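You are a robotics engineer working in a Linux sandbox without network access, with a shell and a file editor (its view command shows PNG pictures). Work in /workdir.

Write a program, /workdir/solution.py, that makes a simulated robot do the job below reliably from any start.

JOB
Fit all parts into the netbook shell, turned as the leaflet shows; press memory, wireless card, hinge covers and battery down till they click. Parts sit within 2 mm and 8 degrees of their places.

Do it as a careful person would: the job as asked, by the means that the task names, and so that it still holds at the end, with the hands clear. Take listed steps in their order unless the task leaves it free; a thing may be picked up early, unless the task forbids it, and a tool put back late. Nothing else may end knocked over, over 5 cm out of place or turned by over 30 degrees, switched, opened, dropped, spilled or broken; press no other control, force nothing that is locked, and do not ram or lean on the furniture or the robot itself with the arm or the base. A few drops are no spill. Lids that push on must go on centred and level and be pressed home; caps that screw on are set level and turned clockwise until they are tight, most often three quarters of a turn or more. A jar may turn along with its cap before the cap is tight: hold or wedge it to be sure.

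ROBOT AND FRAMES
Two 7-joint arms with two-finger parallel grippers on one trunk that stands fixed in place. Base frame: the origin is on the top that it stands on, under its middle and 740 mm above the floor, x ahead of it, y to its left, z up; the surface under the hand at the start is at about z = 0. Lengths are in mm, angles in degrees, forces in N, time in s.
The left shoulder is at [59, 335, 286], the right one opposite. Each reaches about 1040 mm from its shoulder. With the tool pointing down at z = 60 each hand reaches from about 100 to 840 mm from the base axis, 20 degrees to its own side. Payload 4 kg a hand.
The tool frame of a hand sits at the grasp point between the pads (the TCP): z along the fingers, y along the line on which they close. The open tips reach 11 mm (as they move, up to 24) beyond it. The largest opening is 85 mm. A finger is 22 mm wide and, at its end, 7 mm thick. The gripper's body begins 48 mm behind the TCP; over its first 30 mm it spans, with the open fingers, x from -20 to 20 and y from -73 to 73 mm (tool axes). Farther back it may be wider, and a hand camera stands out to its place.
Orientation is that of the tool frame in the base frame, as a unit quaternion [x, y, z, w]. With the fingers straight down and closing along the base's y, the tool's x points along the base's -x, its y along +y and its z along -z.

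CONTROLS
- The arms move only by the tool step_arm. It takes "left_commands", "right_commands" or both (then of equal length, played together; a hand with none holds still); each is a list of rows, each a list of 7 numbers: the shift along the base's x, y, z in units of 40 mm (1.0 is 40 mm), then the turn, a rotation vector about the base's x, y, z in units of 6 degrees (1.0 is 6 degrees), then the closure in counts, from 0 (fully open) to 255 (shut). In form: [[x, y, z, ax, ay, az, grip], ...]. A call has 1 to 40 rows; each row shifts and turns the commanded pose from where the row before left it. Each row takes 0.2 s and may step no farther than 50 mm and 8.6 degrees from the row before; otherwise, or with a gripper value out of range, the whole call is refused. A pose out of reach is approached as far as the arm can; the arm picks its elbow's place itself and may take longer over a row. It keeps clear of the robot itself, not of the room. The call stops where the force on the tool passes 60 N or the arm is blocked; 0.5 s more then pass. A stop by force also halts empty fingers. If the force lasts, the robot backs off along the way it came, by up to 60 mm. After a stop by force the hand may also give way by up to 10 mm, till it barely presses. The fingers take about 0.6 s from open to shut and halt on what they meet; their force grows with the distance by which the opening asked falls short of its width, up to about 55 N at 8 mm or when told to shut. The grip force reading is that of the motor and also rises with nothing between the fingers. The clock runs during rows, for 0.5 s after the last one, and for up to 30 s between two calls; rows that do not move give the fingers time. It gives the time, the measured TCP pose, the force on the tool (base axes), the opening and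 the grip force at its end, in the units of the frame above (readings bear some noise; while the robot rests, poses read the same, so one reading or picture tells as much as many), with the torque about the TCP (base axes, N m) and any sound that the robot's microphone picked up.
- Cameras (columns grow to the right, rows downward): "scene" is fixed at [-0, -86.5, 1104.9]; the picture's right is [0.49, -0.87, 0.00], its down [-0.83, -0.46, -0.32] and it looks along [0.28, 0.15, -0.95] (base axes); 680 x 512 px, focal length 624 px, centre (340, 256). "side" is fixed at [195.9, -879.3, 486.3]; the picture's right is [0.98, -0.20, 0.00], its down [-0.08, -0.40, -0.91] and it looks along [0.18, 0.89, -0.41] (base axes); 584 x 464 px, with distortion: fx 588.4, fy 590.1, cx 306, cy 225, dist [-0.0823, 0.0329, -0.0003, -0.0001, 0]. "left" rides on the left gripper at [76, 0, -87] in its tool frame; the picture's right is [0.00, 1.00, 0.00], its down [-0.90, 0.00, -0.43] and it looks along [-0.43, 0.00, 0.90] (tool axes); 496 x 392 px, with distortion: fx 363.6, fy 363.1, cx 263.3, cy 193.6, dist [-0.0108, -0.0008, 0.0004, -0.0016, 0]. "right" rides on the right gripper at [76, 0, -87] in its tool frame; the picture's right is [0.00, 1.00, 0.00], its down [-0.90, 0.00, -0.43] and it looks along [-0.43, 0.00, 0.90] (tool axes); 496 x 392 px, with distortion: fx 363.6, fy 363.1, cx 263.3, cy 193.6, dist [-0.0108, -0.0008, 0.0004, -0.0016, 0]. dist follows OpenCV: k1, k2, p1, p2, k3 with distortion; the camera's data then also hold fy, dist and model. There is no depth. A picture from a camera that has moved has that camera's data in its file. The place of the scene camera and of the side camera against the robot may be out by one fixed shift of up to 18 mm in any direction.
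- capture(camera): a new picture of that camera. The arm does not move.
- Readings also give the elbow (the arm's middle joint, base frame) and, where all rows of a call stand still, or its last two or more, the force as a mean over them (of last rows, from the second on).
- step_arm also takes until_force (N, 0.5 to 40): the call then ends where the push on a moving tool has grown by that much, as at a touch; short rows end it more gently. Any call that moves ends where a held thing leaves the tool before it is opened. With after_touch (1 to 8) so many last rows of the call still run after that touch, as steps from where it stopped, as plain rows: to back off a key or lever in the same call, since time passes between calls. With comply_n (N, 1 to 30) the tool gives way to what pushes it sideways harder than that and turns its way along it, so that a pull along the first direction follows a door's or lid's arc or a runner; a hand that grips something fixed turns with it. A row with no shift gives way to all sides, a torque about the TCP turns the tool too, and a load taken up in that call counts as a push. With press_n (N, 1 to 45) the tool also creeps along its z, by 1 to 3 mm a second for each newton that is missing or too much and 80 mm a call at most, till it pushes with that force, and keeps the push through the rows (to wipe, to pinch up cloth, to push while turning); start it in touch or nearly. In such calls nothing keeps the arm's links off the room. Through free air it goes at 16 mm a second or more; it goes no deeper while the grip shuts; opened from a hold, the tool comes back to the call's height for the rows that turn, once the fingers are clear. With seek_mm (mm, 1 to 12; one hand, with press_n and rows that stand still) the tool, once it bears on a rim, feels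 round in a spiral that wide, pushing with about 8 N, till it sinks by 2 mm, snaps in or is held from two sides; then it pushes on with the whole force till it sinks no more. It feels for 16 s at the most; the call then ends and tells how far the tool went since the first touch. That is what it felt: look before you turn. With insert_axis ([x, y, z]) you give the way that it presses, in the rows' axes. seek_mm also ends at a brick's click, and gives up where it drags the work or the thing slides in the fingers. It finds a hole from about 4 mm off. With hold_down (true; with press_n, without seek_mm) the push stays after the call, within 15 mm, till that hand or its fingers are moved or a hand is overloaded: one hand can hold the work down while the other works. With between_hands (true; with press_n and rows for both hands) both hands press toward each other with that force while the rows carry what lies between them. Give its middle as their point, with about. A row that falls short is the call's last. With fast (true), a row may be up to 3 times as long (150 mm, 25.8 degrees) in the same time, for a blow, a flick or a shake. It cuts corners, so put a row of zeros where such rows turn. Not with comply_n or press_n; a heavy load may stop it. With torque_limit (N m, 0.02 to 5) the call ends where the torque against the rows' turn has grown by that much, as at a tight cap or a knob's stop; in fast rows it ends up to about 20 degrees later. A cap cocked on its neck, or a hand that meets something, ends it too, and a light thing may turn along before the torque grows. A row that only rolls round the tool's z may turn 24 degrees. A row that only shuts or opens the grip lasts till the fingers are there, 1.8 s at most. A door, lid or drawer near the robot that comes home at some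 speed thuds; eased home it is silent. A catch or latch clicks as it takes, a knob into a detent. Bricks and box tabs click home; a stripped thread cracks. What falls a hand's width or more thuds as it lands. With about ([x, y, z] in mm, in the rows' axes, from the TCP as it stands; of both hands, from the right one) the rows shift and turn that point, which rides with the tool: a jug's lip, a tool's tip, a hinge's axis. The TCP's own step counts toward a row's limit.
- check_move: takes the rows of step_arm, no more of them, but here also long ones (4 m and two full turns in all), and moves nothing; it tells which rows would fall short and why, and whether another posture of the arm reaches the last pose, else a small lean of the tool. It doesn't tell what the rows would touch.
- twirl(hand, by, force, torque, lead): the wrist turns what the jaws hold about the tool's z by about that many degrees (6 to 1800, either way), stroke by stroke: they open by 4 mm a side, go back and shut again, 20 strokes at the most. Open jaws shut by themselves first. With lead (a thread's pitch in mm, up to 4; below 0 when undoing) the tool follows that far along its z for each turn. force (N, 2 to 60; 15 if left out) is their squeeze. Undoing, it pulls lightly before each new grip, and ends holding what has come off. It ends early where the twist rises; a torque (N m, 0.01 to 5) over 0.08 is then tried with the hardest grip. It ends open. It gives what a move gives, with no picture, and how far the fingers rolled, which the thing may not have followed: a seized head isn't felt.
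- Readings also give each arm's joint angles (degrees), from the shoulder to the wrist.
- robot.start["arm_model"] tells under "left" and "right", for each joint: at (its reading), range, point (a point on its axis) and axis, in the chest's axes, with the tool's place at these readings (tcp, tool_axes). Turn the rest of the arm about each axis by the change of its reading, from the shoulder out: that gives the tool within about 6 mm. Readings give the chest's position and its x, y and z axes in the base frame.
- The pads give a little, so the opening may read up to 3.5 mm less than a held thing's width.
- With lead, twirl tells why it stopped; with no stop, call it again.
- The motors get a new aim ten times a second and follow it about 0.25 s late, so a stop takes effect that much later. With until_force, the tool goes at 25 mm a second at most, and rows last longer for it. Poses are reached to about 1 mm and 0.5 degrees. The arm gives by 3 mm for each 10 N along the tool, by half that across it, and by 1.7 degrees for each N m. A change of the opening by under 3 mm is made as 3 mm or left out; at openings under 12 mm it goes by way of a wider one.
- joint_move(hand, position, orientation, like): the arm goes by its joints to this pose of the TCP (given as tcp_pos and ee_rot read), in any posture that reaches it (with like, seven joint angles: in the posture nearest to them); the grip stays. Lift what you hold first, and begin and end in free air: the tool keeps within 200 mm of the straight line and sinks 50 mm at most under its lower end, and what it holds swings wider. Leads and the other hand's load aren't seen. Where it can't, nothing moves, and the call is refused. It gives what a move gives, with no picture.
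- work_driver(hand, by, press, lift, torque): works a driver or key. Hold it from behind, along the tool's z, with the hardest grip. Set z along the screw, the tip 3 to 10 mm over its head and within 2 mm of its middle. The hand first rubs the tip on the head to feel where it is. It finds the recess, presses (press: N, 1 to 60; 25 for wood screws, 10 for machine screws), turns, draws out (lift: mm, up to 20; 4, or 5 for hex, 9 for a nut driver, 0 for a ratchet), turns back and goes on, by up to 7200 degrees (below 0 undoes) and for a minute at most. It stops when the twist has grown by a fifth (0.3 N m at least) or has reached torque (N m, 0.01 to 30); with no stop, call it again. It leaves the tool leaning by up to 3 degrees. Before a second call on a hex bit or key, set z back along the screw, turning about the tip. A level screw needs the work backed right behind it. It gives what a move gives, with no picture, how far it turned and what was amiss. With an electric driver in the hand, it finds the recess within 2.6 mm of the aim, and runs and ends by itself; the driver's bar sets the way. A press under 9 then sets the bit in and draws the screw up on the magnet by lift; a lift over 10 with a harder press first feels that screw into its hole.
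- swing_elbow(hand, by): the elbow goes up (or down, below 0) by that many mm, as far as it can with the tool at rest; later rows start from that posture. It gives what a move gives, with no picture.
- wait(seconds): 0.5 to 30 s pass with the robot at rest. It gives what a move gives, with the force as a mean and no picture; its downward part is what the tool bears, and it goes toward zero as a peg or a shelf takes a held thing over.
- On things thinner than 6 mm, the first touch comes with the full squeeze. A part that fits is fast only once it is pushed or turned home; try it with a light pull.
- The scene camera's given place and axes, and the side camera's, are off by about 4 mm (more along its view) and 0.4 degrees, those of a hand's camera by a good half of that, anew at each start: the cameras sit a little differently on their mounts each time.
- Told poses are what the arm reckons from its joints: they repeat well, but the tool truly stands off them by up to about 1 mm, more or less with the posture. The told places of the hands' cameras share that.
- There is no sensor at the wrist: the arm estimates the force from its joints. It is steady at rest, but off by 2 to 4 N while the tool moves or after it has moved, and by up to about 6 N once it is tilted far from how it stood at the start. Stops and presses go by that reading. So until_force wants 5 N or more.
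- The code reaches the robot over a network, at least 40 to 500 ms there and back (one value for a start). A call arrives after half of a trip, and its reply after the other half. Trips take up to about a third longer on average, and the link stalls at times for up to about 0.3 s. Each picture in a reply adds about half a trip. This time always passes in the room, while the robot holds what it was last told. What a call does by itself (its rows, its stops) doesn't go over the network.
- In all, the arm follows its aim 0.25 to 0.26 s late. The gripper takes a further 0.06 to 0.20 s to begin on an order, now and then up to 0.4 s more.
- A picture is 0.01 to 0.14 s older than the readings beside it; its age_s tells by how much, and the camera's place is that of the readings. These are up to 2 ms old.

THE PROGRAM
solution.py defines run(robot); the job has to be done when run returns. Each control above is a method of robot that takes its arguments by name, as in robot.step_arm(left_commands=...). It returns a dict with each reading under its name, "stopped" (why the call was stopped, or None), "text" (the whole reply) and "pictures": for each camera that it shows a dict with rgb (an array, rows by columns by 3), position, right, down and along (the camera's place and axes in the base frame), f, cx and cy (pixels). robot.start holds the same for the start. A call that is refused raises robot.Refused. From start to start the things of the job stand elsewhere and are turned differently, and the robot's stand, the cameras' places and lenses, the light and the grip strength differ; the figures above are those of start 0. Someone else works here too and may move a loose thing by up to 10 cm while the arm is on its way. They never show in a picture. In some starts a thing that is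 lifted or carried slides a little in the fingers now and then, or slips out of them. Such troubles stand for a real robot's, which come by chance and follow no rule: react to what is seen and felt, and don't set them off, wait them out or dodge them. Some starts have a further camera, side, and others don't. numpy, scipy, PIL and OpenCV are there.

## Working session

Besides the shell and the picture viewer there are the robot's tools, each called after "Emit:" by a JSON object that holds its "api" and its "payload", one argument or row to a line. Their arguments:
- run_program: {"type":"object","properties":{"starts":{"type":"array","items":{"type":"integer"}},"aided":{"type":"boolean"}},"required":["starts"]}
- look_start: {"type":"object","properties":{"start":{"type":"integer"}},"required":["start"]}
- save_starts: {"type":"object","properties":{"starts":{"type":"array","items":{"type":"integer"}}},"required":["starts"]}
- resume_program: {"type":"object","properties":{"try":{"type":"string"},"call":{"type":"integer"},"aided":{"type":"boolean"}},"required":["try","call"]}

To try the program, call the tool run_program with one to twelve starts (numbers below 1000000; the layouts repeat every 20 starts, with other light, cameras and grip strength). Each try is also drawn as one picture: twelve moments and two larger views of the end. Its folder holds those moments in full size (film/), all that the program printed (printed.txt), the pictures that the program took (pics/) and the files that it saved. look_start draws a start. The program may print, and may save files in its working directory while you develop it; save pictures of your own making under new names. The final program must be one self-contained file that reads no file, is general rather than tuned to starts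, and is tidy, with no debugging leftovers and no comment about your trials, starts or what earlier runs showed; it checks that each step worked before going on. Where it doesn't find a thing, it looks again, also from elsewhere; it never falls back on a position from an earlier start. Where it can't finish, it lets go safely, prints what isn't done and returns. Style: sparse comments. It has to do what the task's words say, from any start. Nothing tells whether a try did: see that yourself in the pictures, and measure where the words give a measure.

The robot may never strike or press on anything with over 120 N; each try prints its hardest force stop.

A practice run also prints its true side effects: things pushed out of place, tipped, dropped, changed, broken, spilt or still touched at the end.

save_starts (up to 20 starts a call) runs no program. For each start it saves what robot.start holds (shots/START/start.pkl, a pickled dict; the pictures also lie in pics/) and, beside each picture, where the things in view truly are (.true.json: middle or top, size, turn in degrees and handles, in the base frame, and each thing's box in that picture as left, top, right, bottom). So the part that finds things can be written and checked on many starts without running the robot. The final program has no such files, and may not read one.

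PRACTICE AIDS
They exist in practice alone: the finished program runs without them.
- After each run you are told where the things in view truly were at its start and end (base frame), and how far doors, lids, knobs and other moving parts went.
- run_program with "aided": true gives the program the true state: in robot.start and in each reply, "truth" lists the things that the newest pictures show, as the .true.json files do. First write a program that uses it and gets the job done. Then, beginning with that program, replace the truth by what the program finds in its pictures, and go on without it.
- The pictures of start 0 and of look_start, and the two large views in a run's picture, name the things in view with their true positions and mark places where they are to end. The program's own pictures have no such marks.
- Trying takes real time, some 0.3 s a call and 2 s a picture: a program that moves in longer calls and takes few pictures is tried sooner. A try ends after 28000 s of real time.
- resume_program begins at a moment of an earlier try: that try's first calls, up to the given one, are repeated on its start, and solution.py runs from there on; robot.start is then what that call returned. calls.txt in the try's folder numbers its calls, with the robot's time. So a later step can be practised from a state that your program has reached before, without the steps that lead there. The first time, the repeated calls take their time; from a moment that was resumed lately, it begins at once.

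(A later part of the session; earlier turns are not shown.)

```bash
cd /workdir && cat src/g_arm.py
```

```text
# ---------------------------------------------------------------- the arms

CRUISE = 44.0
CAMERA_STAND = np.array([[0.28 * (105 - z), 0, z, 25] for z in range(105, 800, 40)] + [[0, 0, z, 110] for z in (800, 950)])
STAND_POSTS = [((0, 0), 48, 125), ((-60, 0), 60, 400)] + [((x, y), 16, 110) for x in (45, 62) for y in (-13, 13)]
HAND_BALLS = np.array([[0, 0, -40, 75], [66, 0, -110, 60], [0, 0, -150, 55], [0, 0, -205, 55], [0, 0, -260, 55]])
SHARES = np.linspace(0, 1, 9)[1:, None]
Posture = collections.namedtuple('Posture', 'span bearing aside bend winding elbow wrist')


class Slipped(Exception):
    """The held thing has left the fingers."""


def tool_turn(yaw, pitch=0.0):
    """Fingers down, turned by yaw; pitch leans the tool so that its camera looks more nearly straight down."""
    return rz(yaw) @ turn([0, pitch, 0]) @ DOWN


def yaw_and_lean(T):
    R = T[:3, :3] @ DOWN
    yaw = yaw_of(R)
    return yaw, turn_of(R @ rz(-yaw))


def lean_of(T):
    return 180 - tilt_of(T)


def backed(T, distance):
    return shifted(T, -distance * T[:3, 2])


def link_balls(shoulder, elbow, wrist):
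    """Balls, as rows of middle and radius, that fill the upper arm and the forearm."""
    return np.c_[np.vstack([shoulder + SHARES * (elbow - shoulder), elbow + SHARES * (wrist - elbow)]), np.full(16, 52)]


def gap_between(a, b):
    return (np.linalg.norm(a[:, None, :3] - b[:, :3], axis=2) - a[:, 3:] - b[:, 3]).min()


class Chain:
    """An arm's joints. The robot follows a pose with the least motion of them, and so does this model."""

    def __init__(self, start, side):
        model = start['arm_model'][side]
        chest = frame(np.array(start['chest axes']).T, start['chest position'])
        self.points, self.axes = apply(chest, model['point']), unit(model['axis']) @ chest[:3, :3].T
        self.tool = chest @ frame(Rotation.from_matrix(np.array(model['tool_axes']).T).as_matrix(), model['tcp'])
        self.zero, self.limits = np.array(model['at'], float), np.array(model['range'], float)
        self.limits += [[5, -5], [3, -3], [5, -5], [8, -1], [35, -35], [0, -2], [4, -4]]
        self.limits[5, 0] = 10

    def place(self, joints):
        """A point on each joint's axis, that axis, and the tool's pose."""
        R, p, points, axes = np.eye(3), np.zeros(3), [], []
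        for point, axis, angle in zip(self.points, self.axes, joints - self.zero):
            points.append(R @ point + p)
            axes.append(R @ axis)
            R = R @ turn(angle * axis)
            p = points[-1] - R @ point
        return np.array(points), np.array(axes), frame(R, p) @ self.tool

    def follow(self, joints, T):
        for _ in range(2):
            points, axes, tool = self.place(joints)
            J = np.vstack([np.cross(axes, tool[:3, 3] - points).T / 300, axes.T])
            error = np.r_[(T - tool)[:3, 3] / 300, cv2.Rodrigues(T[:3, :3] @ tool[:3, :3].T)[0].ravel()]
            joints = joints + np.degrees(J.T @ np.linalg.solve(J @ J.T + 1e-4 * np.eye(6), error))
        return joints

    def balls(self, joints):
        points, _, tool = self.place(joints)
        return np.vstack([link_balls(*points[1::2]), np.c_[apply(tool, HAND_BALLS[:, :3]), HAND_BALLS[:, 3]]])

    def margins(self, joints, others):
        """What is left to each joint's ends, to the camera stand and to the other arm's balls."""
        balls = self.balls(joints)
        return np.r_[joints - self.limits[:, 0], self.limits[:, 1] - joints,
                     gap_between(balls, CAMERA_STAND) / 3, (gap_between(balls, others) - 25) / 3]


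class Arm:
    """Moves one arm. goal is the commanded pose, pose the measured one."""

    def __init__(self, robot, side):
        self.robot, self.side = robot, side
        self.chain = Chain(robot.start, side)
        self.shoulder, elbow, wrist = self.chain.points[1::2]
        self.upper, self.fore = norm(elbow - self.shoulder), norm(wrist - elbow)
        self.wrist = norm(self.chain.tool[:3, 3] - wrist)
        self.outward = 1 if side == 'left' else -1
        self.other = None
        self.mount, self.gain = MOUNT, 1.0
        self.counts = 0
        self.offset = np.zeros(3)
        self.heard = ''
        self.read(robot.start)
        self.goal = self.pose

    def read(self, reply):
        R = Rotation.from_quat(reply[self.side + '_ee_rot']).as_matrix()
        self.pose = frame(R, reply[self.side + '_tcp_pos'] + self.offset)
        self.force = np.array(reply[self.side + '_force'], float)
        self.width = float(reply[self.side + '_grip_width'])
        self.squeeze = float(reply[self.side + '_finger_force'])
        self.joints = np.array(reply[self.side + '_joint angles'], float)
        self.elbow = np.array(reply[self.side + '_elbow'], float)
        self.heard += reply.get('text', '')

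    def posture(self, T):
        """With the elbow up: the span from shoulder to wrist, its bearing, the last three joints' angles, and the elbow."""
        v = T[:3, 3] - self.wrist * T[:3, 2] - self.shoulder
        span, bearing = norm(v), math.atan2(v[1], v[0])
        d = min(max(span, 150.0), self.upper + self.fore - 1)
        slope = math.asin(v[2] / span) - math.acos((self.fore ** 2 + d ** 2 - self.upper ** 2) / (2 * self.fore * d))
        cb, sb, cs, ss = math.cos(bearing), math.sin(bearing), math.cos(slope), math.sin(slope)
        forearm = np.array([[-ss * cb, -ss * sb, cs], [sb, -cb, 0], [cs * cb, cs * sb, ss]])
        M = forearm @ T[:3, :3]
        aside = math.degrees(math.atan2(-M[1, 2], -M[0, 2]))
        return Posture(span, math.degrees(bearing), aside, tilt_of(M), wrap(aside - yaw_of(M)),
                       self.shoulder + v - self.fore * forearm[2], self.shoulder + v)

    def strain(self, T):
        """0 for a comfortable pose, infinite for one out of reach."""
        p = self.posture(T)
        if not (252 < p.span < self.upper + self.fore - 12 and 15 < p.bend < 112 and abs(p.aside) < 115
                and abs(p.winding) < 163 and abs(p.bearing) < 140
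                and gap_between(link_balls(self.shoulder, p.elbow, p.wrist), CAMERA_STAND) > 10):
            return math.inf
        return (max(0, p.span - 640) + max(0, 330 - p.span) + max(0, abs(p.winding) - 115) + 3 * max(0, 28 - p.bend)
                + max(0, abs(p.aside) - 70)) / 30

    def path(self, A, B, winding, step):
        """Poses from A to B, swinging round the shoulder and turning the way that the last joint allows."""
        (yaw_a, lean_a), (yaw_b, lean_b) = yaw_and_lean(A), yaw_and_lean(B)
        first, last = self.posture(A), self.posture(B)
        begin, end = winding + wrap(first.winding - winding), last.winding
        if abs(wrap(yaw_b - yaw_a)) < 15 and abs(wrap(end - begin)) < 25:
            end = begin + wrap(end - begin)
        change = (end - last.aside + last.bearing) - (begin - first.aside + first.bearing)
        change += wrap(yaw_b - yaw_a - change)
        a, b = A[:3, 3], B[:3, 3]
        za, zb = (complex(*(p - self.shoulder)[:2]) for p in (a, b))
        sweep = np.angle(zb) - np.angle(za)
        swing = math.degrees(sweep) if abs(sweep) >= 0.3 else 0.0
        lean_b = rz(-swing) @ lean_b
        length = norm([sweep * max(abs(za), abs(zb)), abs(zb) - abs(za), (b - a)[2]]) if swing else norm(b - a)
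        angle = abs(change) + norm(lean_b - lean_a) + abs(sweep) * max(norm(lean_a), norm(lean_b))
        n = max(1, math.ceil(length / step), math.ceil(angle / 8))
        poses = []
        for s in np.arange(1, n + 1) / n:
            p = a + s * (b - a)
            if swing:
                z = (abs(za) + s * (abs(zb) - abs(za))) * np.exp(1j * (np.angle(za) + s * sweep))
                p[:2] = self.shoulder[:2] + [z.real, z.imag]
            poses.append(frame(turn(rz(s * swing) @ (lean_a + s * (lean_b - lean_a))) @ tool_turn(yaw_a + s * change), p))
        return poses, end

    def legs(self, stops, step=45.0):
        legs, last, winding = [], self.goal, -self.joints[6] * self.outward
        for stop in stops:
            leg, winding = self.path(last, stop, winding, step)
            legs.append(leg)
            last = stop
        return legs

    def rows(self, poses):
        return [[float(x) for x in np.r_[(B[:3, 3] - A[:3, 3]) / 40, turn_of(B[:3, :3] @ A[:3, :3].T) / 6]] + [self.counts]
                for A, B in zip([self.goal] + poses, poses)]

    def foresees(self, stops):
        """Whether the way through these poses leaves every margin, or makes none worse that is used up already."""
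        joints, others = self.joints, self.other.chain.balls(self.other.joints)[4:]
        least = np.minimum(0, self.chain.margins(joints, others) - 2)
        for T in sum(self.legs(stops), []):
            joints = self.chain.follow(joints, T)
            if (self.chain.margins(joints, others) < least).any():
                return False
        return True

    def can(self, stops):
        """Asks the robot whether it could go through these poses."""
        legs = self.legs(stops)
        for stride in (1, 2, 3, 5, 8):
            poses = [T for leg in legs for T in leg[::-stride][::-1]]
            if len(poses) <= 40:
                break
        try:
            reply = self.robot.check_move(**{self.side + '_commands': self.rows(poses)})
        except self.robot.Refused:
            return False
        return 'fall short' not in reply['text']

    def send(self, rows, **options):
        reply = self.robot.step_arm(**{self.side + '_commands': rows}, **options)
        self.read(reply)
        return reply['stopped']

    def still(self, n):
        return [[0.0] * 6 + [self.counts]] * n

    def move(self, *stops, rest=1, step=45.0, **options):
        """Goes through these poses, halting briefly at each; tells whether nothing stopped it."""
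        poses = [T for leg in self.legs(stops, step) for T in leg + leg[-1:] * (len(leg) > 1)]
        rows = self.rows(poses) + self.still(rest)
        for k in range(0, len(rows), 40):
            if self.send(rows[k:k + 40], **options):
                self.goal = self.pose
                return False
        self.goal = stops[-1]
        return True

    def command_for(self, T):
        """The command that brings the tool to T, if it stands off its command as it does now."""
        return frame(T[:3, :3] @ self.pose[:3, :3].T @ self.goal[:3, :3], T[:3, 3] + self.goal[:3, 3] - self.pose[:3, 3])

    def home_in(self, T, share=1.0):
        """Comes to T always from the same side, so that the joints' friction leaves the same error each time."""
        T = self.command_for(nudged(self.pose, share * twist_between(self.pose, T)))
        above = backed(T, 5)
        return self.move(nudged(above, [1.2, 1.2, 0, 0, 0, 0.8]), above, backed(T, 2), T, until_force=12)

    def approach(self, T, way):
        """Comes gently to T, the last bit along this way; tells whether it met nothing."""
        return self.move(self.command_for(shifted(T, -6 * way)), self.command_for(T), step=5, until_force=12)

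    def feel(self, T, way, force):
        """Goes this way until it is level with T or a touch has halted it twice in one place; returns what is left to go."""
        left = (T - self.pose)[:3, 3] @ way
        for _ in range(4):
            arrived = self.move(shifted(self.goal, left * way), step=2.5, until_force=force)
            before, left = left, (T - self.pose)[:3, 3] @ way
            if abs(left) < 0.35 or before - left < 0.6 or (arrived and left > 1):
                break
        return left

    def seek(self, force):
        """Feels round for the way down, bearing lightly on the rim."""
        self.send(self.still(3), press_n=force, seek_mm=2.5, insert_axis=[0, 0, -1])
        self.goal = self.pose

    def open_to(self, width):
        self.counts = int(np.clip(round((85.2 - width) * 3), 0, 255))

    def jaws(self, width):
        self.open_to(width)
        self.send(self.still(1))
        self.send(self.still(1))

    def raise_elbow(self):
        way = unit(self.pose[:3, 3] - self.wrist * self.pose[:3, 2] - self.shoulder)
        out = self.elbow - self.shoulder
        out -= (out @ way) * way
        top = unit(UP - way[2] * way)
        if unit(out) @ top < 0.94 and norm(out) * top[2] - out[2] > 8:
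            try:
                self.read(self.robot.swing_elbow(hand=self.side, by=float(norm(out) * top[2] - out[2])))
            except self.robot.Refused:
                pass

    def unwind(self):
        """Takes the usual posture, if the shoulder or the wrist is turned the other way round."""
        p = self.posture(self.pose)
        if max(abs(self.joints[2]), abs(self.joints[4]), abs(self.joints[0] + p.bearing * self.outward)) > 95:
            like = [-p.bearing * self.outward, 20, 0, 90, 0, p.bend, self.joints[6]]
            R = rz(-self.joints[6] * self.outward - p.winding) @ self.pose[:3, :3]
            try:
                self.read(self.robot.joint_move(hand=self.side, position=(self.pose[:3, 3] - self.offset).tolist(), like=like,
                                                orientation=Rotation.from_matrix(R).as_quat().tolist()))
                self.goal = self.pose
            except self.robot.Refused:
                pass

    def look(self):
        trunks = [[*arm.shoulder[:2], z, 48] for arm in (self, self.other) for z in range(30, 300, 30)]
        balls = np.vstack([trunks, self.chain.balls(self.joints)[:16], self.other.chain.balls(self.other.joints)])
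        picture = self.robot.capture(camera=self.side)['pictures'][self.side]
        view = View(picture, self.side, self.mount, self.width, self.gain, balls)
        self.offset = self.offset + view.tool[:3, 3] - self.pose[:3, 3]
        self.pose = view.tool
        return view


class Hand(Arm):
    """An arm that knows the bench and what it holds.
    hold is the held thing's pose in the tool's frame as last seen, and grasped that pose as it should be."""

    def __init__(self, robot, side):
        super().__init__(robot, side)
        self.bench = None
        self.held, self.hold, self.grasped = None, None, None
        self.part_width, self.grip_width = 0.0, 0.0
        self.parked = False
        self.parking = list(itertools.product((70, 90, 50, 30, 10, -10, -25), (420, 350, 300)))

    def send(self, rows, **options):
        stopped = super().send(rows, **options)
        if self.held and (self.width < self.grip_width - 3.5 or self.squeeze < 2 or 'left the tool' in (stopped or '')):
            self.goal = self.pose
            raise Slipped
        return stopped

    def low_points(self):
        points = [fingers(round(w)).cloud for w in {self.width, max(0.0, 85.2 - self.counts / 3)}]
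        if self.held:
            points.append(apply(self.hold, self.held.kind.model.edge_points[::3]))
        return np.vstack(points)

    def lifted(self, T, height=CRUISE):
        return raised(T, max(0.0, self.bench.table + height - apply(T, self.low_points())[:, 2].min()))

    def routes(self, B):
        """Ways to B as lists of stops, each with the legs on which the fingers have to be clear of everything."""
        A = self.goal
        yield [B], [0]
        first, last = self.posture(A), self.posture(B)
        bearings = (first.bearing + last.bearing) / 2, first.bearing, last.bearing, -30 * self.outward
        for height in (CRUISE, 110, 200, 330):
            a, b = self.lifted(A, height), self.lifted(B, height)
            yield [a, b, B], [1]
            for radius, bearing in itertools.product((430, 520, 360, 300), bearings):
                spot = self.shoulder * [1, 1, 0] + rz(bearing) @ [radius, 0, max(a[2, 3], b[2, 3])]
                c, d = (self.lifted(frame(tool_turn(bearing + p.winding + 180), spot), height) for p in (first, last))
                yield [a, c, d, b, B], [1, 2, 3]

    def clears(self, heights, poses, points, may_escape=False):
        """Whether these points stay clear of the room; where they aren't at first, they may only get clearer."""
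        room = self.bench.headroom(heights, poses, points)
        if may_escape or apply(poses[0], points)[:, 2].min() > UNSEEN:
            return (room >= np.minimum(2, np.maximum.accumulate(room) - 12)).all() and room[-1] > 0
        return room.min() > 4

    def travel(self, B):
        """Goes to B by a way that is clear of the room and in the arm's reach; tells whether it got there."""
        heights, low = self.bench.heights(self.held), self.low_points()
        refusals = 0
        for stops, open_legs in self.routes(B):
            legs = self.legs(stops, 20.0)
            if not (self.clears(heights, sum((legs[k] for k in open_legs), []), low)
                    and self.clears(heights, [self.goal] + sum(legs, []), WRIST.cloud, True)):
                continue
            stops = [T for T, last in zip(stops, [self.goal] + stops) if np.abs(T - last).max() > 1e-3] or [B]
            if not self.foresees(stops):
                continue
            if self.can(stops):
                self.parked = False
                if not self.move(*stops):
                    self.move(raised(self.goal, 30))
                    return False
                self.raise_elbow()
                if norm(self.pose[:3, 3] - B[:3, 3]) > 2.5:
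                    self.goal = self.pose
                return norm(self.pose[:3, 3] - B[:3, 3]) < 8
            refusals += 1
            if refusals == 12:
                break
        return False

    def viewpoints(self, point, distance, seen, side):
        """Poses that show point, best first: easy to reach, unlike the views seen, and from this side if one is given."""
        options, now = [], self.posture(self.goal).winding
        for yaw, pitch, far in itertools.product(range(0, 360, 20), (-14, 0, 20, 38), (1.0, 1.35, 1.9)):
            R = tool_turn(yaw, pitch)
            way = R @ self.mount[:3, 2]
            T = frame(R, point - far * distance * way - R @ self.mount[:3, 3])
            cost = self.strain(T) + 6 * (far - 1) + abs(pitch) / 60 + abs(self.posture(T).winding - now) / 120
            for view in seen:
                cost += 5 * max(0.0, 1 - norm(way - unit(point - view.camera[:3, 3])) / 0.62)
            if side is not None:
                cost += 10 * (1 + way @ side)
            if cost < math.inf:
                options.append((cost, T, far * distance))
        heights, low = self.bench.heights(), self.low_points()
        for cost, T, far in sorted(options, key=lambda option: option[0]):
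            sight = apply(self.mount, np.outer(np.arange(20, 30 if side is UP else far - 50, 8), UP))
            if self.bench.headroom(heights, [T], np.vstack([WRIST.cloud, low, sight]))[0] > 8:
                yield cost, T

    def glance(self, point, distance, seen=(), side=None):
        """A picture of point, or None if this hand can't get one."""
        if not self.held:
            self.open_to(85)
        for _, T in itertools.islice(self.viewpoints(point, distance, seen, side), 0, 12, 2):
            if self.travel(T):
                return self.look()
        return None

    def peek(self, inward):
        """A picture from on high that is taken without reaching out any further, for a room that isn't known yet."""
        self.open_to(85)
        self.unwind()
        out = (self.pose[:3, 3] - self.wrist * self.pose[:3, 2] - self.shoulder) * [1, 1, 0]
        wrist = self.shoulder * [1, 1, 0] + unit(out) * min(380.0, norm(out)) + UP * (390 + self.wrist)
        yaw = math.degrees(math.atan2(out[1], out[0])) - inward * self.outward
        T = backed(frame(tool_turn(yaw, 12), wrist), -self.wrist)
        return self.look() if self.foresees([T]) and self.can([T]) and self.move(T) else None

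    def park(self):
        """Out of the other arm's way: to the side if there is room, else drawn in."""
        self.open_to(85)
        for place in list(self.parking):
            if not self.parked:
                bearing, radius = place[0] * self.outward, place[1]
                T = frame(tool_turn(bearing + 180), self.shoulder * [1, 1, 0] + rz(bearing) @ [radius, 0, 345])
                self.parked = self.bench.headroom(self.bench.heights(), [T], WRIST.cloud)[0] > 10 and self.travel(T)
                if self.parked:
                    self.parking.sort(key=lambda other: other[0] != place[0])
                    self.unwind()
```

```bash
cd /workdir && cat src/d_view.py src/i_find.py; cat spy.py body.py mk.sh
```

```text
# ---------------------------------------------------------------- pictures, and fitting a model's edges to them

MOUNT = frame(turn([0, -25.51, 0]) @ rz(90), (75.75, 0, -86.9))


class View:
    """A hand camera's picture, with the pose of its tool; open marks the pixels that the robot doesn't hide."""

    def __init__(self, picture, side, mount, width, gain, balls=()):
        self.side = side
        self.rgb = np.ascontiguousarray(picture['rgb'][..., :3])
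        self.f = np.array([picture['f'], picture.get('fy', picture['f'])], float)
        self.c = np.array([picture['cx'], picture['cy']], float)
        self.dist = [float(k) for k in picture.get('dist', [0] * 5)]
        axes = np.array([picture['right'], picture['down'], picture['along']], float).T
        self.tool = frame(Rotation.from_matrix(axes).as_matrix(), picture['position']) @ inv(MOUNT)
        self.width = width
        self.size = np.array(self.rgb.shape[1::-1])
        self.adjust(mount, gain)
        hidden = self.silhouette(fingers(round(width)), self.tool, 8).astype(np.uint8)
        for ball in balls:
            q = apply(inv(self.camera), ball[:3])
            if q[2] > ball[3] and q[2] > 0.55 * norm(q):
                rim = q + np.c_[circle(0, 0, 2.1 * ball[3]), np.zeros(16)] @ turn_onto(UP, unit(q)).T
                cv2.fillConvexPoly(hidden, cv2.convexHull(self.pixels(rim).round().astype(np.int32)), 1)
        self.open = np.pad(hidden[1:-1, 1:-1] == 0, 1)

    def adjust(self, mount, gain):
        self.camera = self.tool @ mount
        self.image = cv2.GaussianBlur((self.rgb * gain).astype(np.float32), (0, 0), 0.6)
        glaring = (self.rgb.max(-1) > 248) & (self.rgb.min(-1) > 215)
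        self.code = tone_code(np.where(glaring[..., None], COLOURS[STUFFS.index('label')], self.image))

    def columns_and_rows(self, x, y, z):
        z = np.maximum(z, 0.5 * (np.abs(x) + np.abs(y)) + 1e-3)
        x, y = x / z, y / z
        k1, k2, p1, p2, k3 = self.dist
        r = np.minimum(x * x + y * y, 1.5)
        k = 1 + r * (k1 + r * (k2 + r * k3)) + 2 * (p1 * y + p2 * x)
        return (x * k + p2 * r) * float(self.f[0]) + float(self.c[0]), (y * k + p1 * r) * float(self.f[1]) + float(self.c[1])

    def pixels(self, q):
        """Where points that are given in the camera's frame appear."""
        return np.stack(self.columns_and_rows(*np.moveaxis(q, -1, 0)), -1)

    def project(self, points):
        return self.pixels(apply(inv(self.camera), points))

    def inside(self, uv, margin=3):
        return ((uv >= margin) & (uv <= self.size - 1 - margin)).all(-1)

    def index(self, x, y, z):
        """The numbers of the pixels in which points of the camera's frame appear; those outside fall on the border."""
        (u, v), (columns, rows) = self.columns_and_rows(x, y, z), self.size.tolist()
        return (v + 0.5).clip(0, rows - 1).astype(np.int32) * columns + (u + 0.5).clip(0, columns - 1).astype(np.int32)

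    def find(self, points):
        return self.index(*np.moveaxis(apply(inv(self.camera), points), -1, 0))

    def pick(self, layer, points):
        """The values of a layer of this picture where points appear, and whether they do appear."""
        at = self.find(points)
        return layer.reshape(-1, *layer.shape[2:])[at], self.open.take(at)

    def shows(self, point, radius):
        ring = point + np.c_[circle(0, 0, 2 * radius, 8), np.zeros(8)]
        return self.open.take(self.find(np.vstack([ring, point]))).mean()

    def account(self, things):
        """Notes for each pixel how well the table and these things account for its colour."""
        wood, mat = (LIKENESS[STUFFS.index(stuff)][self.code] for stuff in ('wood', 'mat'))
        paint, areas = np.full(self.code.shape, 255, np.uint8), []
        for thing in sorted(things, key=lambda thing: thing.pose[2, 3]):
            model = thing.kind.model
            if thing.seat or thing.kind is SHELL:
                outlines = self.outlines(model, thing.pose)
                for k in np.argsort([solid.points[:, 2].max() for solid in model.solids]):
                    cv2.fillConvexPoly(paint, outlines[k], int(model.stuffs[k]), shift=3)
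            elif thing.kind is MAT:
                wood[cv2.erode(self.silhouette(model, thing.pose).astype(np.uint8), disc(6)) > 0] = 0
            else:
                areas.append((np.unique(model.stuffs), self.silhouette(model, thing.pose, 2)))
        self.known = np.maximum(wood, mat)
        areas += [([stuff], cv2.dilate((paint == stuff).astype(np.uint8), disc(3)) > 0) for stuff in np.unique(paint[paint < 255])]
        for stuffs, mask in areas:
            self.known[mask] = np.maximum(self.known[mask], LIKENESS[np.ix_(stuffs, self.code[mask])].max(0))
        self.known = cv2.erode(cv2.medianBlur(self.known, 3), disc(1))

    def news(self, stuffs, at):
        """How much better these stuffs would account for these pixels."""
        return LIKENESS.take(stuffs * LIKENESS.shape[1] + self.code.take(at)) - self.known.take(at)

    def outlines(self, model, T):
        """The outline of each solid, in eighths of a pixel."""
        corners = (self.project(apply(T, np.vstack(model.wires))) * 8).round().astype(np.int32)
        return [cv2.convexHull(part) for part in np.split(corners, np.cumsum([len(wire) for wire in model.wires])[:-1])]

    def silhouette(self, model, T, grow=0):
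        mask = np.zeros(self.rgb.shape[:2], np.uint8)
        for outline in self.outlines(model, T):
            cv2.fillConvexPoly(mask, outline, 1, shift=3)
        return cv2.dilate(mask, disc(grow)) > 0


def disc(radius):
    return cv2.getStructuringElement(cv2.MORPH_ELLIPSE, (2 * radius + 1,) * 2)


def sample(image, uv):
    uv = uv.astype(np.float32)
    return cv2.remap(image, uv[..., 0], uv[..., 1], cv2.INTER_LINEAR, borderMode=cv2.BORDER_REPLICATE)


class Outline:
    """The edges of a model that a view should show, and how strongly the picture has an edge across each."""

    STEP = 0.5

    def __init__(self, view, model, T, reach, screens=(), most=700):
        self.view, self.model = view, model
        to_camera = inv(view.camera) @ T
        eye = inv(to_camera)[:3, 3]
        rays = model.edge_points - eye
        q = apply(to_camera, model.edge_points)
        front = (np.einsum('nsk,nk->ns', model.sides, rays) < 0).any(1)
        i = np.flatnonzero(front & view.inside(view.pixels(q)) & (q[:, 2] > 30))
        i = i[np.linalg.norm(np.cross(unit(rays[i]), model.edge_ways[i]), axis=1) > 0.3]
        far = np.linalg.norm(rays[i], axis=1)
        across = unit(np.cross(rays[i], model.edge_ways[i])) * (far / view.f[0])[:, None]
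        d, stuff, normal = model.cast(eye, unit(np.vstack([rays[i] - 0.3 * across, rays[i] + 0.3 * across])))
        d, stuff, normal = d.reshape(2, -1), stuff.reshape(2, -1), normal.reshape(2, -1, 3)
        crease = (stuff[0] == stuff[1]) & (stuff[0] >= 0) & ((normal[0] * normal[1]).sum(1) < 0.8)
        keep = (np.abs(d - far).min(0) < 1.2) & (d.min(0) > far - 1.5) & ((stuff[0] != stuff[1]) | crease)
        for other, place, berth in screens:
            A = inv(place) @ T
            for side in (-2.0, 2.0):
                k = np.flatnonzero(keep)
                aside = unit(rays[i[k]] + side * across[k]) @ A[:3, :3].T
                keep[k] = other.cast(apply(A, eye), aside)[0] > far[k] + berth
        k = np.flatnonzero(keep)
        if len(k) > most:
            k = k[np.linspace(0, len(k) - 1, most).astype(int)]
        self.index, self.stuff, self.crease = i[k], stuff[:, k], crease[k]
        self.points = model.edge_points[self.index]
        self.uv = view.pixels(q[self.index])
        ahead = view.pixels(apply(to_camera, self.points + 0.5 * model.edge_ways[self.index]))
        along = unit(ahead - self.uv)
        self.normal = np.c_[-along[:, 1], along[:, 0]]
        beside = view.pixels(apply(to_camera, self.points + across[k])) - self.uv
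        self.normal *= np.sign((beside * self.normal).sum(1))[:, None]
        self.offsets = np.arange(-reach - 1, reach + 1.01, self.STEP)
        if len(k):
            self.measure(along)

    def measure(self, along):
        s = np.r_[self.offsets[0] - self.STEP, self.offsets, self.offsets[-1] + self.STEP]
        line = self.uv[:, None] + s[None, :, None] * self.normal[:, None]
        colour = sum(sample(self.view.image, line + t * along[:, None]) for t in (-1.2, 0, 1.2)) / 3
        slope = (colour[:, 2:] - colour[:, :-2]) / (2 * self.STEP)
        self.slope = np.linalg.norm(slope, axis=2) / math.sqrt(3)
        known = ~np.isin(self.stuff, [-1, *map(STUFFS.index, ('metal', 'mirror', 'hole'))]).any(0) & ~self.crease
        expected = unit(COLOURS[self.stuff[1]] - COLOURS[self.stuff[0]])
        signed = np.maximum(np.einsum('nsk,nk->ns', slope, expected), 0) / math.sqrt(3)
        self.slope[known] = signed[known]
        g = self.slope
        peak = (g[:, 1:-1] > g[:, :-2]) & (g[:, 1:-1] >= g[:, 2:]) & (g[:, 1:-1] > 1.2)
        bend = np.minimum(g[:, :-2] - 2 * g[:, 1:-1] + g[:, 2:], -1e-6)
        self.spots = self.offsets[1:-1] + np.clip((g[:, :-2] - g[:, 2:]) / (2 * bend), -0.5, 0.5) * self.STEP
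        self.strength = peak * g[:, 1:-1] ** 2 / (g[:, 1:-1] ** 2 + 7.0 ** 2)

    def match(self, T, spread):
        """Per edge point: how far off the best picture edge lies (px), its weight, and its change with a twist."""
        to_camera = inv(self.view.camera) @ T
        q = apply(to_camera, self.points)
        now = ((self.view.pixels(q) - self.uv) * self.normal).sum(1)
        off = self.spots - now[:, None]
        merit = self.strength / (1 + (off / spread) ** 2) ** 2
        best = merit.argmax(1)
        rows = np.arange(len(best))
        n = self.normal * self.view.f / q[:, 2:]
        g = np.c_[n, -(n * q[:, :2]).sum(1) / q[:, 2]] @ to_camera[:3, :3]
        weight = merit[rows, best] * np.where(self.crease, 0.5, 1.0)
        return off[rows, best], weight, np.c_[g, np.radians(np.cross(self.points, g))]


class Fit:
    def __init__(self, pose, info, score, count):
        self.pose, self.info, self.score, self.count = pose, info, score, count


def fit_edges(model, T, views, spreads=(4, 2, 1), slack=(5, 5, 5, 10, 10, 10), screens=None, prior=None):
    """Refines pose T. slack is how far (mm, degrees; the model's axes) the pose is expected to lie from prior."""
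    prior = T if prior is None else prior
    stiffness = np.diag(1 / np.square(slack)) if np.ndim(slack) == 1 else slack
    info, score, count = np.zeros((6, 6)), 0.0, 0
    for spread in spreads:
        outlines = [Outline(v, model, T, round(2 * spread + 1), screens(v) if screens else ()) for v in views]
        outlines = [o for o in outlines if len(o.points)]
        if not outlines:
            return Fit(T, np.zeros((6, 6)), 0.0, 0)
        for width in spread * np.array([1.5, 1.2, 1.0, 0.8, 0.7]):
            info, pull = np.zeros((6, 6)), np.zeros(6)
            for outline in outlines:
                off, weight, J = outline.match(T, width)
                weight = weight * min(1.0, 120 / len(weight)) / max(width, 1.0) ** 2
                info += J.T @ (J * weight[:, None])
                pull += J.T @ (off * weight)
            T = nudged(T, np.linalg.solve(info + stiffness, pull + stiffness @ twist_between(T, prior)))
        weights = np.concatenate([o.match(T, 1.2)[1] for o in outlines])
        worth = np.concatenate([np.where(o.crease, 0.5, 1.0) for o in outlines])
        score, count = weights.sum() / worth.sum(), len(weights)
    return Fit(T, info, score, count)


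def likeliest(model, T, views, screens):
    """The flat pose within a few mm of T in which most edges meet picture edges; a fit alone may take a neighbouring one."""
    steps = np.arange(-6, 6.1, 0.5)
    twists = np.array([[x, y, 0, 0, 0, yaw] for x in steps for y in steps for yaw in np.arange(-2, 2.1, 0.25)])
    total = np.zeros(len(twists))
    for view in views:
        outline = Outline(view, model, T, 20, screens(view))
        if len(outline.points):
            merit = ndimage.gaussian_filter1d(outline.strength, 2, axis=1) * np.where(outline.crease, 0.5, 1.0)[:, None]
            at = (outline.match(T, 1)[2] @ twists.T - outline.offsets[1]) / Outline.STEP + 0.5
            total += np.take_along_axis(merit, at.clip(0, merit.shape[1] - 1).astype(int), 1).sum(0)
    return nudged(T, twists[np.argmax((total + 1e-6) / (1 + np.square(twists * [1, 1, 0, 0, 0, 2]).sum(1) / 250))])


def stiffness_in(T, point, slack):
    """For a thing at T in some frame: the stiffness that lets point (in that frame) stray by slack along its axes."""
    R, c = T[:3, :3], apply(inv(T), point)
    A = np.block([[R, R @ np.radians(np.cross(np.eye(3), c)).T], [np.zeros((3, 3)), R]])
    return A.T @ np.diag(1 / np.square(slack)) @ A

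# ---------------------------------------------------------------- finding the shell and the mat; calibrating a camera

def own_fingers(view):
    return [(fingers(round(view.width)), view.tool, 1.0)]


def mosaic(bench, views, height, layer_of):
    """Per cell of the bench: the mean of what the views show there at this height, or 0."""
    points = np.dstack([bench.grid, np.full(bench.SHAPE, bench.table + height)])
    total, count = np.zeros(bench.SHAPE), np.zeros(bench.SHAPE)
    for view in views:
        values, shown = view.pick(layer_of(view), points)
        total += shown * values
        count += shown
    return total / np.maximum(count, 1)


def bluish(rgb):
    return rgb[..., 1:].mean(-1) > 1.35 * rgb[..., 0] + 3


def blue_map(bench, views):
    return mosaic(bench, views, MAT_THICKNESS, lambda view: 2.0 * bluish(view.image) - 1)


def best_match(bench, values, pattern, yaws):
    """Where values are 1 on a pattern's first area and -1 on its second; a score of 2 is a perfect match."""
    half = round(260 / bench.CELL)
    spots = bench.CELL * (np.moveaxis(np.indices((2 * half + 1,) * 2), 0, -1) - half)
    best = -math.inf, None
    for yaw in yaws:
        high, low = pattern(*np.moveaxis(spots @ rz(yaw)[:2, :2], -1, 0))
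        score = cv2.filter2D(values.astype(np.float32), -1, high / high.sum() - low / low.sum(), borderType=cv2.BORDER_CONSTANT)
        ij = np.unravel_index(score.argmax(), score.shape)
        if score[ij] > best[0]:
            best = score[ij], flat(*bench.grid[ij], bench.table, yaw)
    return best


def guess_shell(bench, views):
    """Where a gap in the blue is most like the shell's outline."""
    def outline(x, y):
        beyond = np.maximum(np.abs(x) - SHELL.model.high[0], np.abs(y) - SHELL.model.high[1])
        return (beyond > 3) & (beyond < 25), beyond < -3

    return raised(best_match(bench, blue_map(bench, views), outline, range(-180, 0, 5))[1], MAT_THICKNESS)


def fit_shell(guess, views):
    """The better fit of the shell's two ways round."""
    return max((fit_edges(SHELL.model, guess @ flat(0, 0, 0, yaw), views, (8, 5, 3, 1.5, 1), (8, 8, 2, 0.1, 0.1, 4),
                          own_fingers) for yaw in (0, 180)), key=lambda fit: fit.score)


def find_mat(bench, views, shell):
    blue = ndimage.binary_opening(blue_map(bench, views) > 0, iterations=2)
    labels = ndimage.label(ndimage.binary_dilation(blue, iterations=3))[0] * blue
    near = blue & (np.linalg.norm(bench.grid - shell[:2, 3], axis=-1) < 200)
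    cells = bench.grid[labels == np.bincount(labels[near]).argmax()]
    middle, size, yaw = cv2.minAreaRect(cells.astype(np.float32))
    pose = flat(*middle, bench.table, yaw + 90 * (size[0] < size[1]))
    if pose[:2, 1] @ shell[:2, 1] < 0:
        pose = pose @ flat(0, 0, 0, 180)
    return fit_edges(MAT.model, pose, views, (8, 4, 2, 1), (8, 8, 0.01, 0.01, 0.01, 2), own_fingers).pose


def white_balance(views):
    """The gain that gives the mat its usual colour."""
    colours = np.array([view.rgb[::4, ::4] for view in views], float).reshape(-1, 3)
    colours = colours[bluish(colours) & (colours[:, 2] > 50)]
    return COLOURS[STUFFS.index('mat')] / np.median(colours, 0) if len(colours) > 300 else 1.0


PADS = Model(pad_solids(85.1), 1.5)


def calibrate(views, shell):
    """Where the camera sits on its tool, from pictures of the shell and of the open finger pads; and the shell's pose."""
    fits = [fit_edges(SHELL.model, shell, [view], (7, 4, 2, 1), (4, 4, 4, 0.3, 0.3, 0.5), own_fingers) for view in views]
    seen = [(view.tool, inv(view.camera) @ fit.pose) for view, fit in zip(views, fits) if fit.score > 0.35]
    starts = itertools.product((-3, 3), (-2.5, 2.5), (-7, -3.5, 0, 3.5, 7))
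    view, pads = max(((view, fit_edges(PADS, nudged(view.tool, [*start, 0, 0, 0]), [view], (8, 5, 3, 1.5, 1), (3, 3, 3, 0.3, 0.3, 0.3)))
                      for start, view in zip(starts, itertools.cycle(views[:3]))), key=lambda pair: pair[1].score)
    pads = inv(view.camera) @ pads.pose

    def misfit(x):
        mount, place = nudged(MOUNT, x[:6]), nudged(shell, x[6:])
        errors = [twist_between(tool, place @ inv(mount @ T)) / [0.3, 0.3, 0.3, 0.05, 0.05, 0.05] for tool, T in seen]
        return np.concatenate(errors + [x[:6] / [3, 3, 3, 0.3, 0.3, 0.3], x[6:] / 30, (mount @ pads)[:3, 3] / [0.5, 0.2, 0.15]])

    r = least_squares(misfit, np.zeros(12), loss='soft_l1')
    note('calib', r.x, r.fun[-3:], [round(f.score, 2) for f in fits], np.abs(r.fun[:-15]).max())
    return nudged(MOUNT, r.x[:6]), nudged(shell, r.x[6:])

import pickle, time
class Spy:
    """dev only: logs calls and keeps pictures"""
    def __init__(s, robot):
        s.r = robot; s.start = robot.start; s.Refused = robot.Refused; s.shots = []; s.n = 0; s.tag = ''; s.job = None; s.last = robot.start
        s.log = open('log.txt', 'w'); s.t0 = time.time()
    def note(s, *a):
        with np.printoptions(precision=2, suppress=True, linewidth=250): print(*a, file=s.log, flush=True)
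    def save(s): pickle.dump(s.shots, open('shots.pkl', 'wb'))
    def __getattr__(s, name):
        def call(**kw):
            s.n += 1
            try: r = getattr(s.r, name)(**kw)
            except s.Refused as e:
                s.note('  #%d %s REFUSED %s' % (s.n, name, e)); raise
            if name == 'capture':
                h = kw['camera']; c = dict(r['pictures'][h]); c['rgb'] = None
                if s.job: c.update(things=[(t.kind.name, t.pose, bool(t.seat)) for t in s.job.bench.things], cal={a.side: (a.mount, a.gain) for a in s.job.hands}, hold=[(a.held.kind.name, a.hold) for a in s.job.hands if a.held], table=s.job.bench.table, joints={a.side: a.joints for a in s.job.hands})
                c.update(tag=s.tag, hand=h, n=s.n, truth=r.get('truth'), width=s.last.get(h + '_grip_width'))
                s.shots.append(c); len(s.shots) % 20 or s.save(); s.note('  #%d pic %d %s %s' % (s.n, len(s.shots) - 1, h, s.tag))
            elif name == 'check_move': s.note('  #%d check' % s.n, r['text'].replace('\n', ' | ')[:400])
            else:
                s.last = r; h = kw.get('hand') or ('left' if 'left_commands' in kw else 'right')
                extra = [l for l in r['text'].split('\n') if not l.startswith(('left_', 'right_', 'chest', 't:', 'left joints', 'right joints'))]
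                rows = kw.get(h + '_commands', [])
                s.note('  #%d t%.0f %s %s' % (s.n, r['t'], name[:4], h[0]), len(rows), 'g%s' % (rows[-1][6] if rows else ''), r[h + '_tcp_pos'], 'F', r[h + '_force'], 'w', r[h + '_grip_width'], r[h + '_finger_force'],
                       'q', [round(q) for q in r[h + '_joint angles']], {k: v for k, v in kw.items() if 'commands' not in k} or '', extra or '')
            return r
        return call
SPY = None
def note(*a):
    if SPY is None or a[0] is None: return
    a = list(a)
    if len(a) == 3 and isinstance(a[1], Fit): a = [a[0], 's%.2f n%d' % (a[1].score, a[1].count), twist_between(a[2], a[1].pose)]
    SPY.note(*a)
def tag(t):
    if SPY: SPY.tag = t
import traceback
def run(robot):
    global SPY
    SPY=robot=Spy(robot)
    job=robot.job=Job(robot)
    try: job.work()
    except Exception as error: note(traceback.format_exc());print('EXC',repr(error))
    try: job.withdraw()
    except Exception as error: note(traceback.format_exc());print('EXC',repr(error))
    print(job.undone() or 'done');robot.save()
#!/bin/bash
cd /workdir; cat src/*.py spy.py ${1:-body.py} > solution.py; python3 -m py_compile solution.py
```

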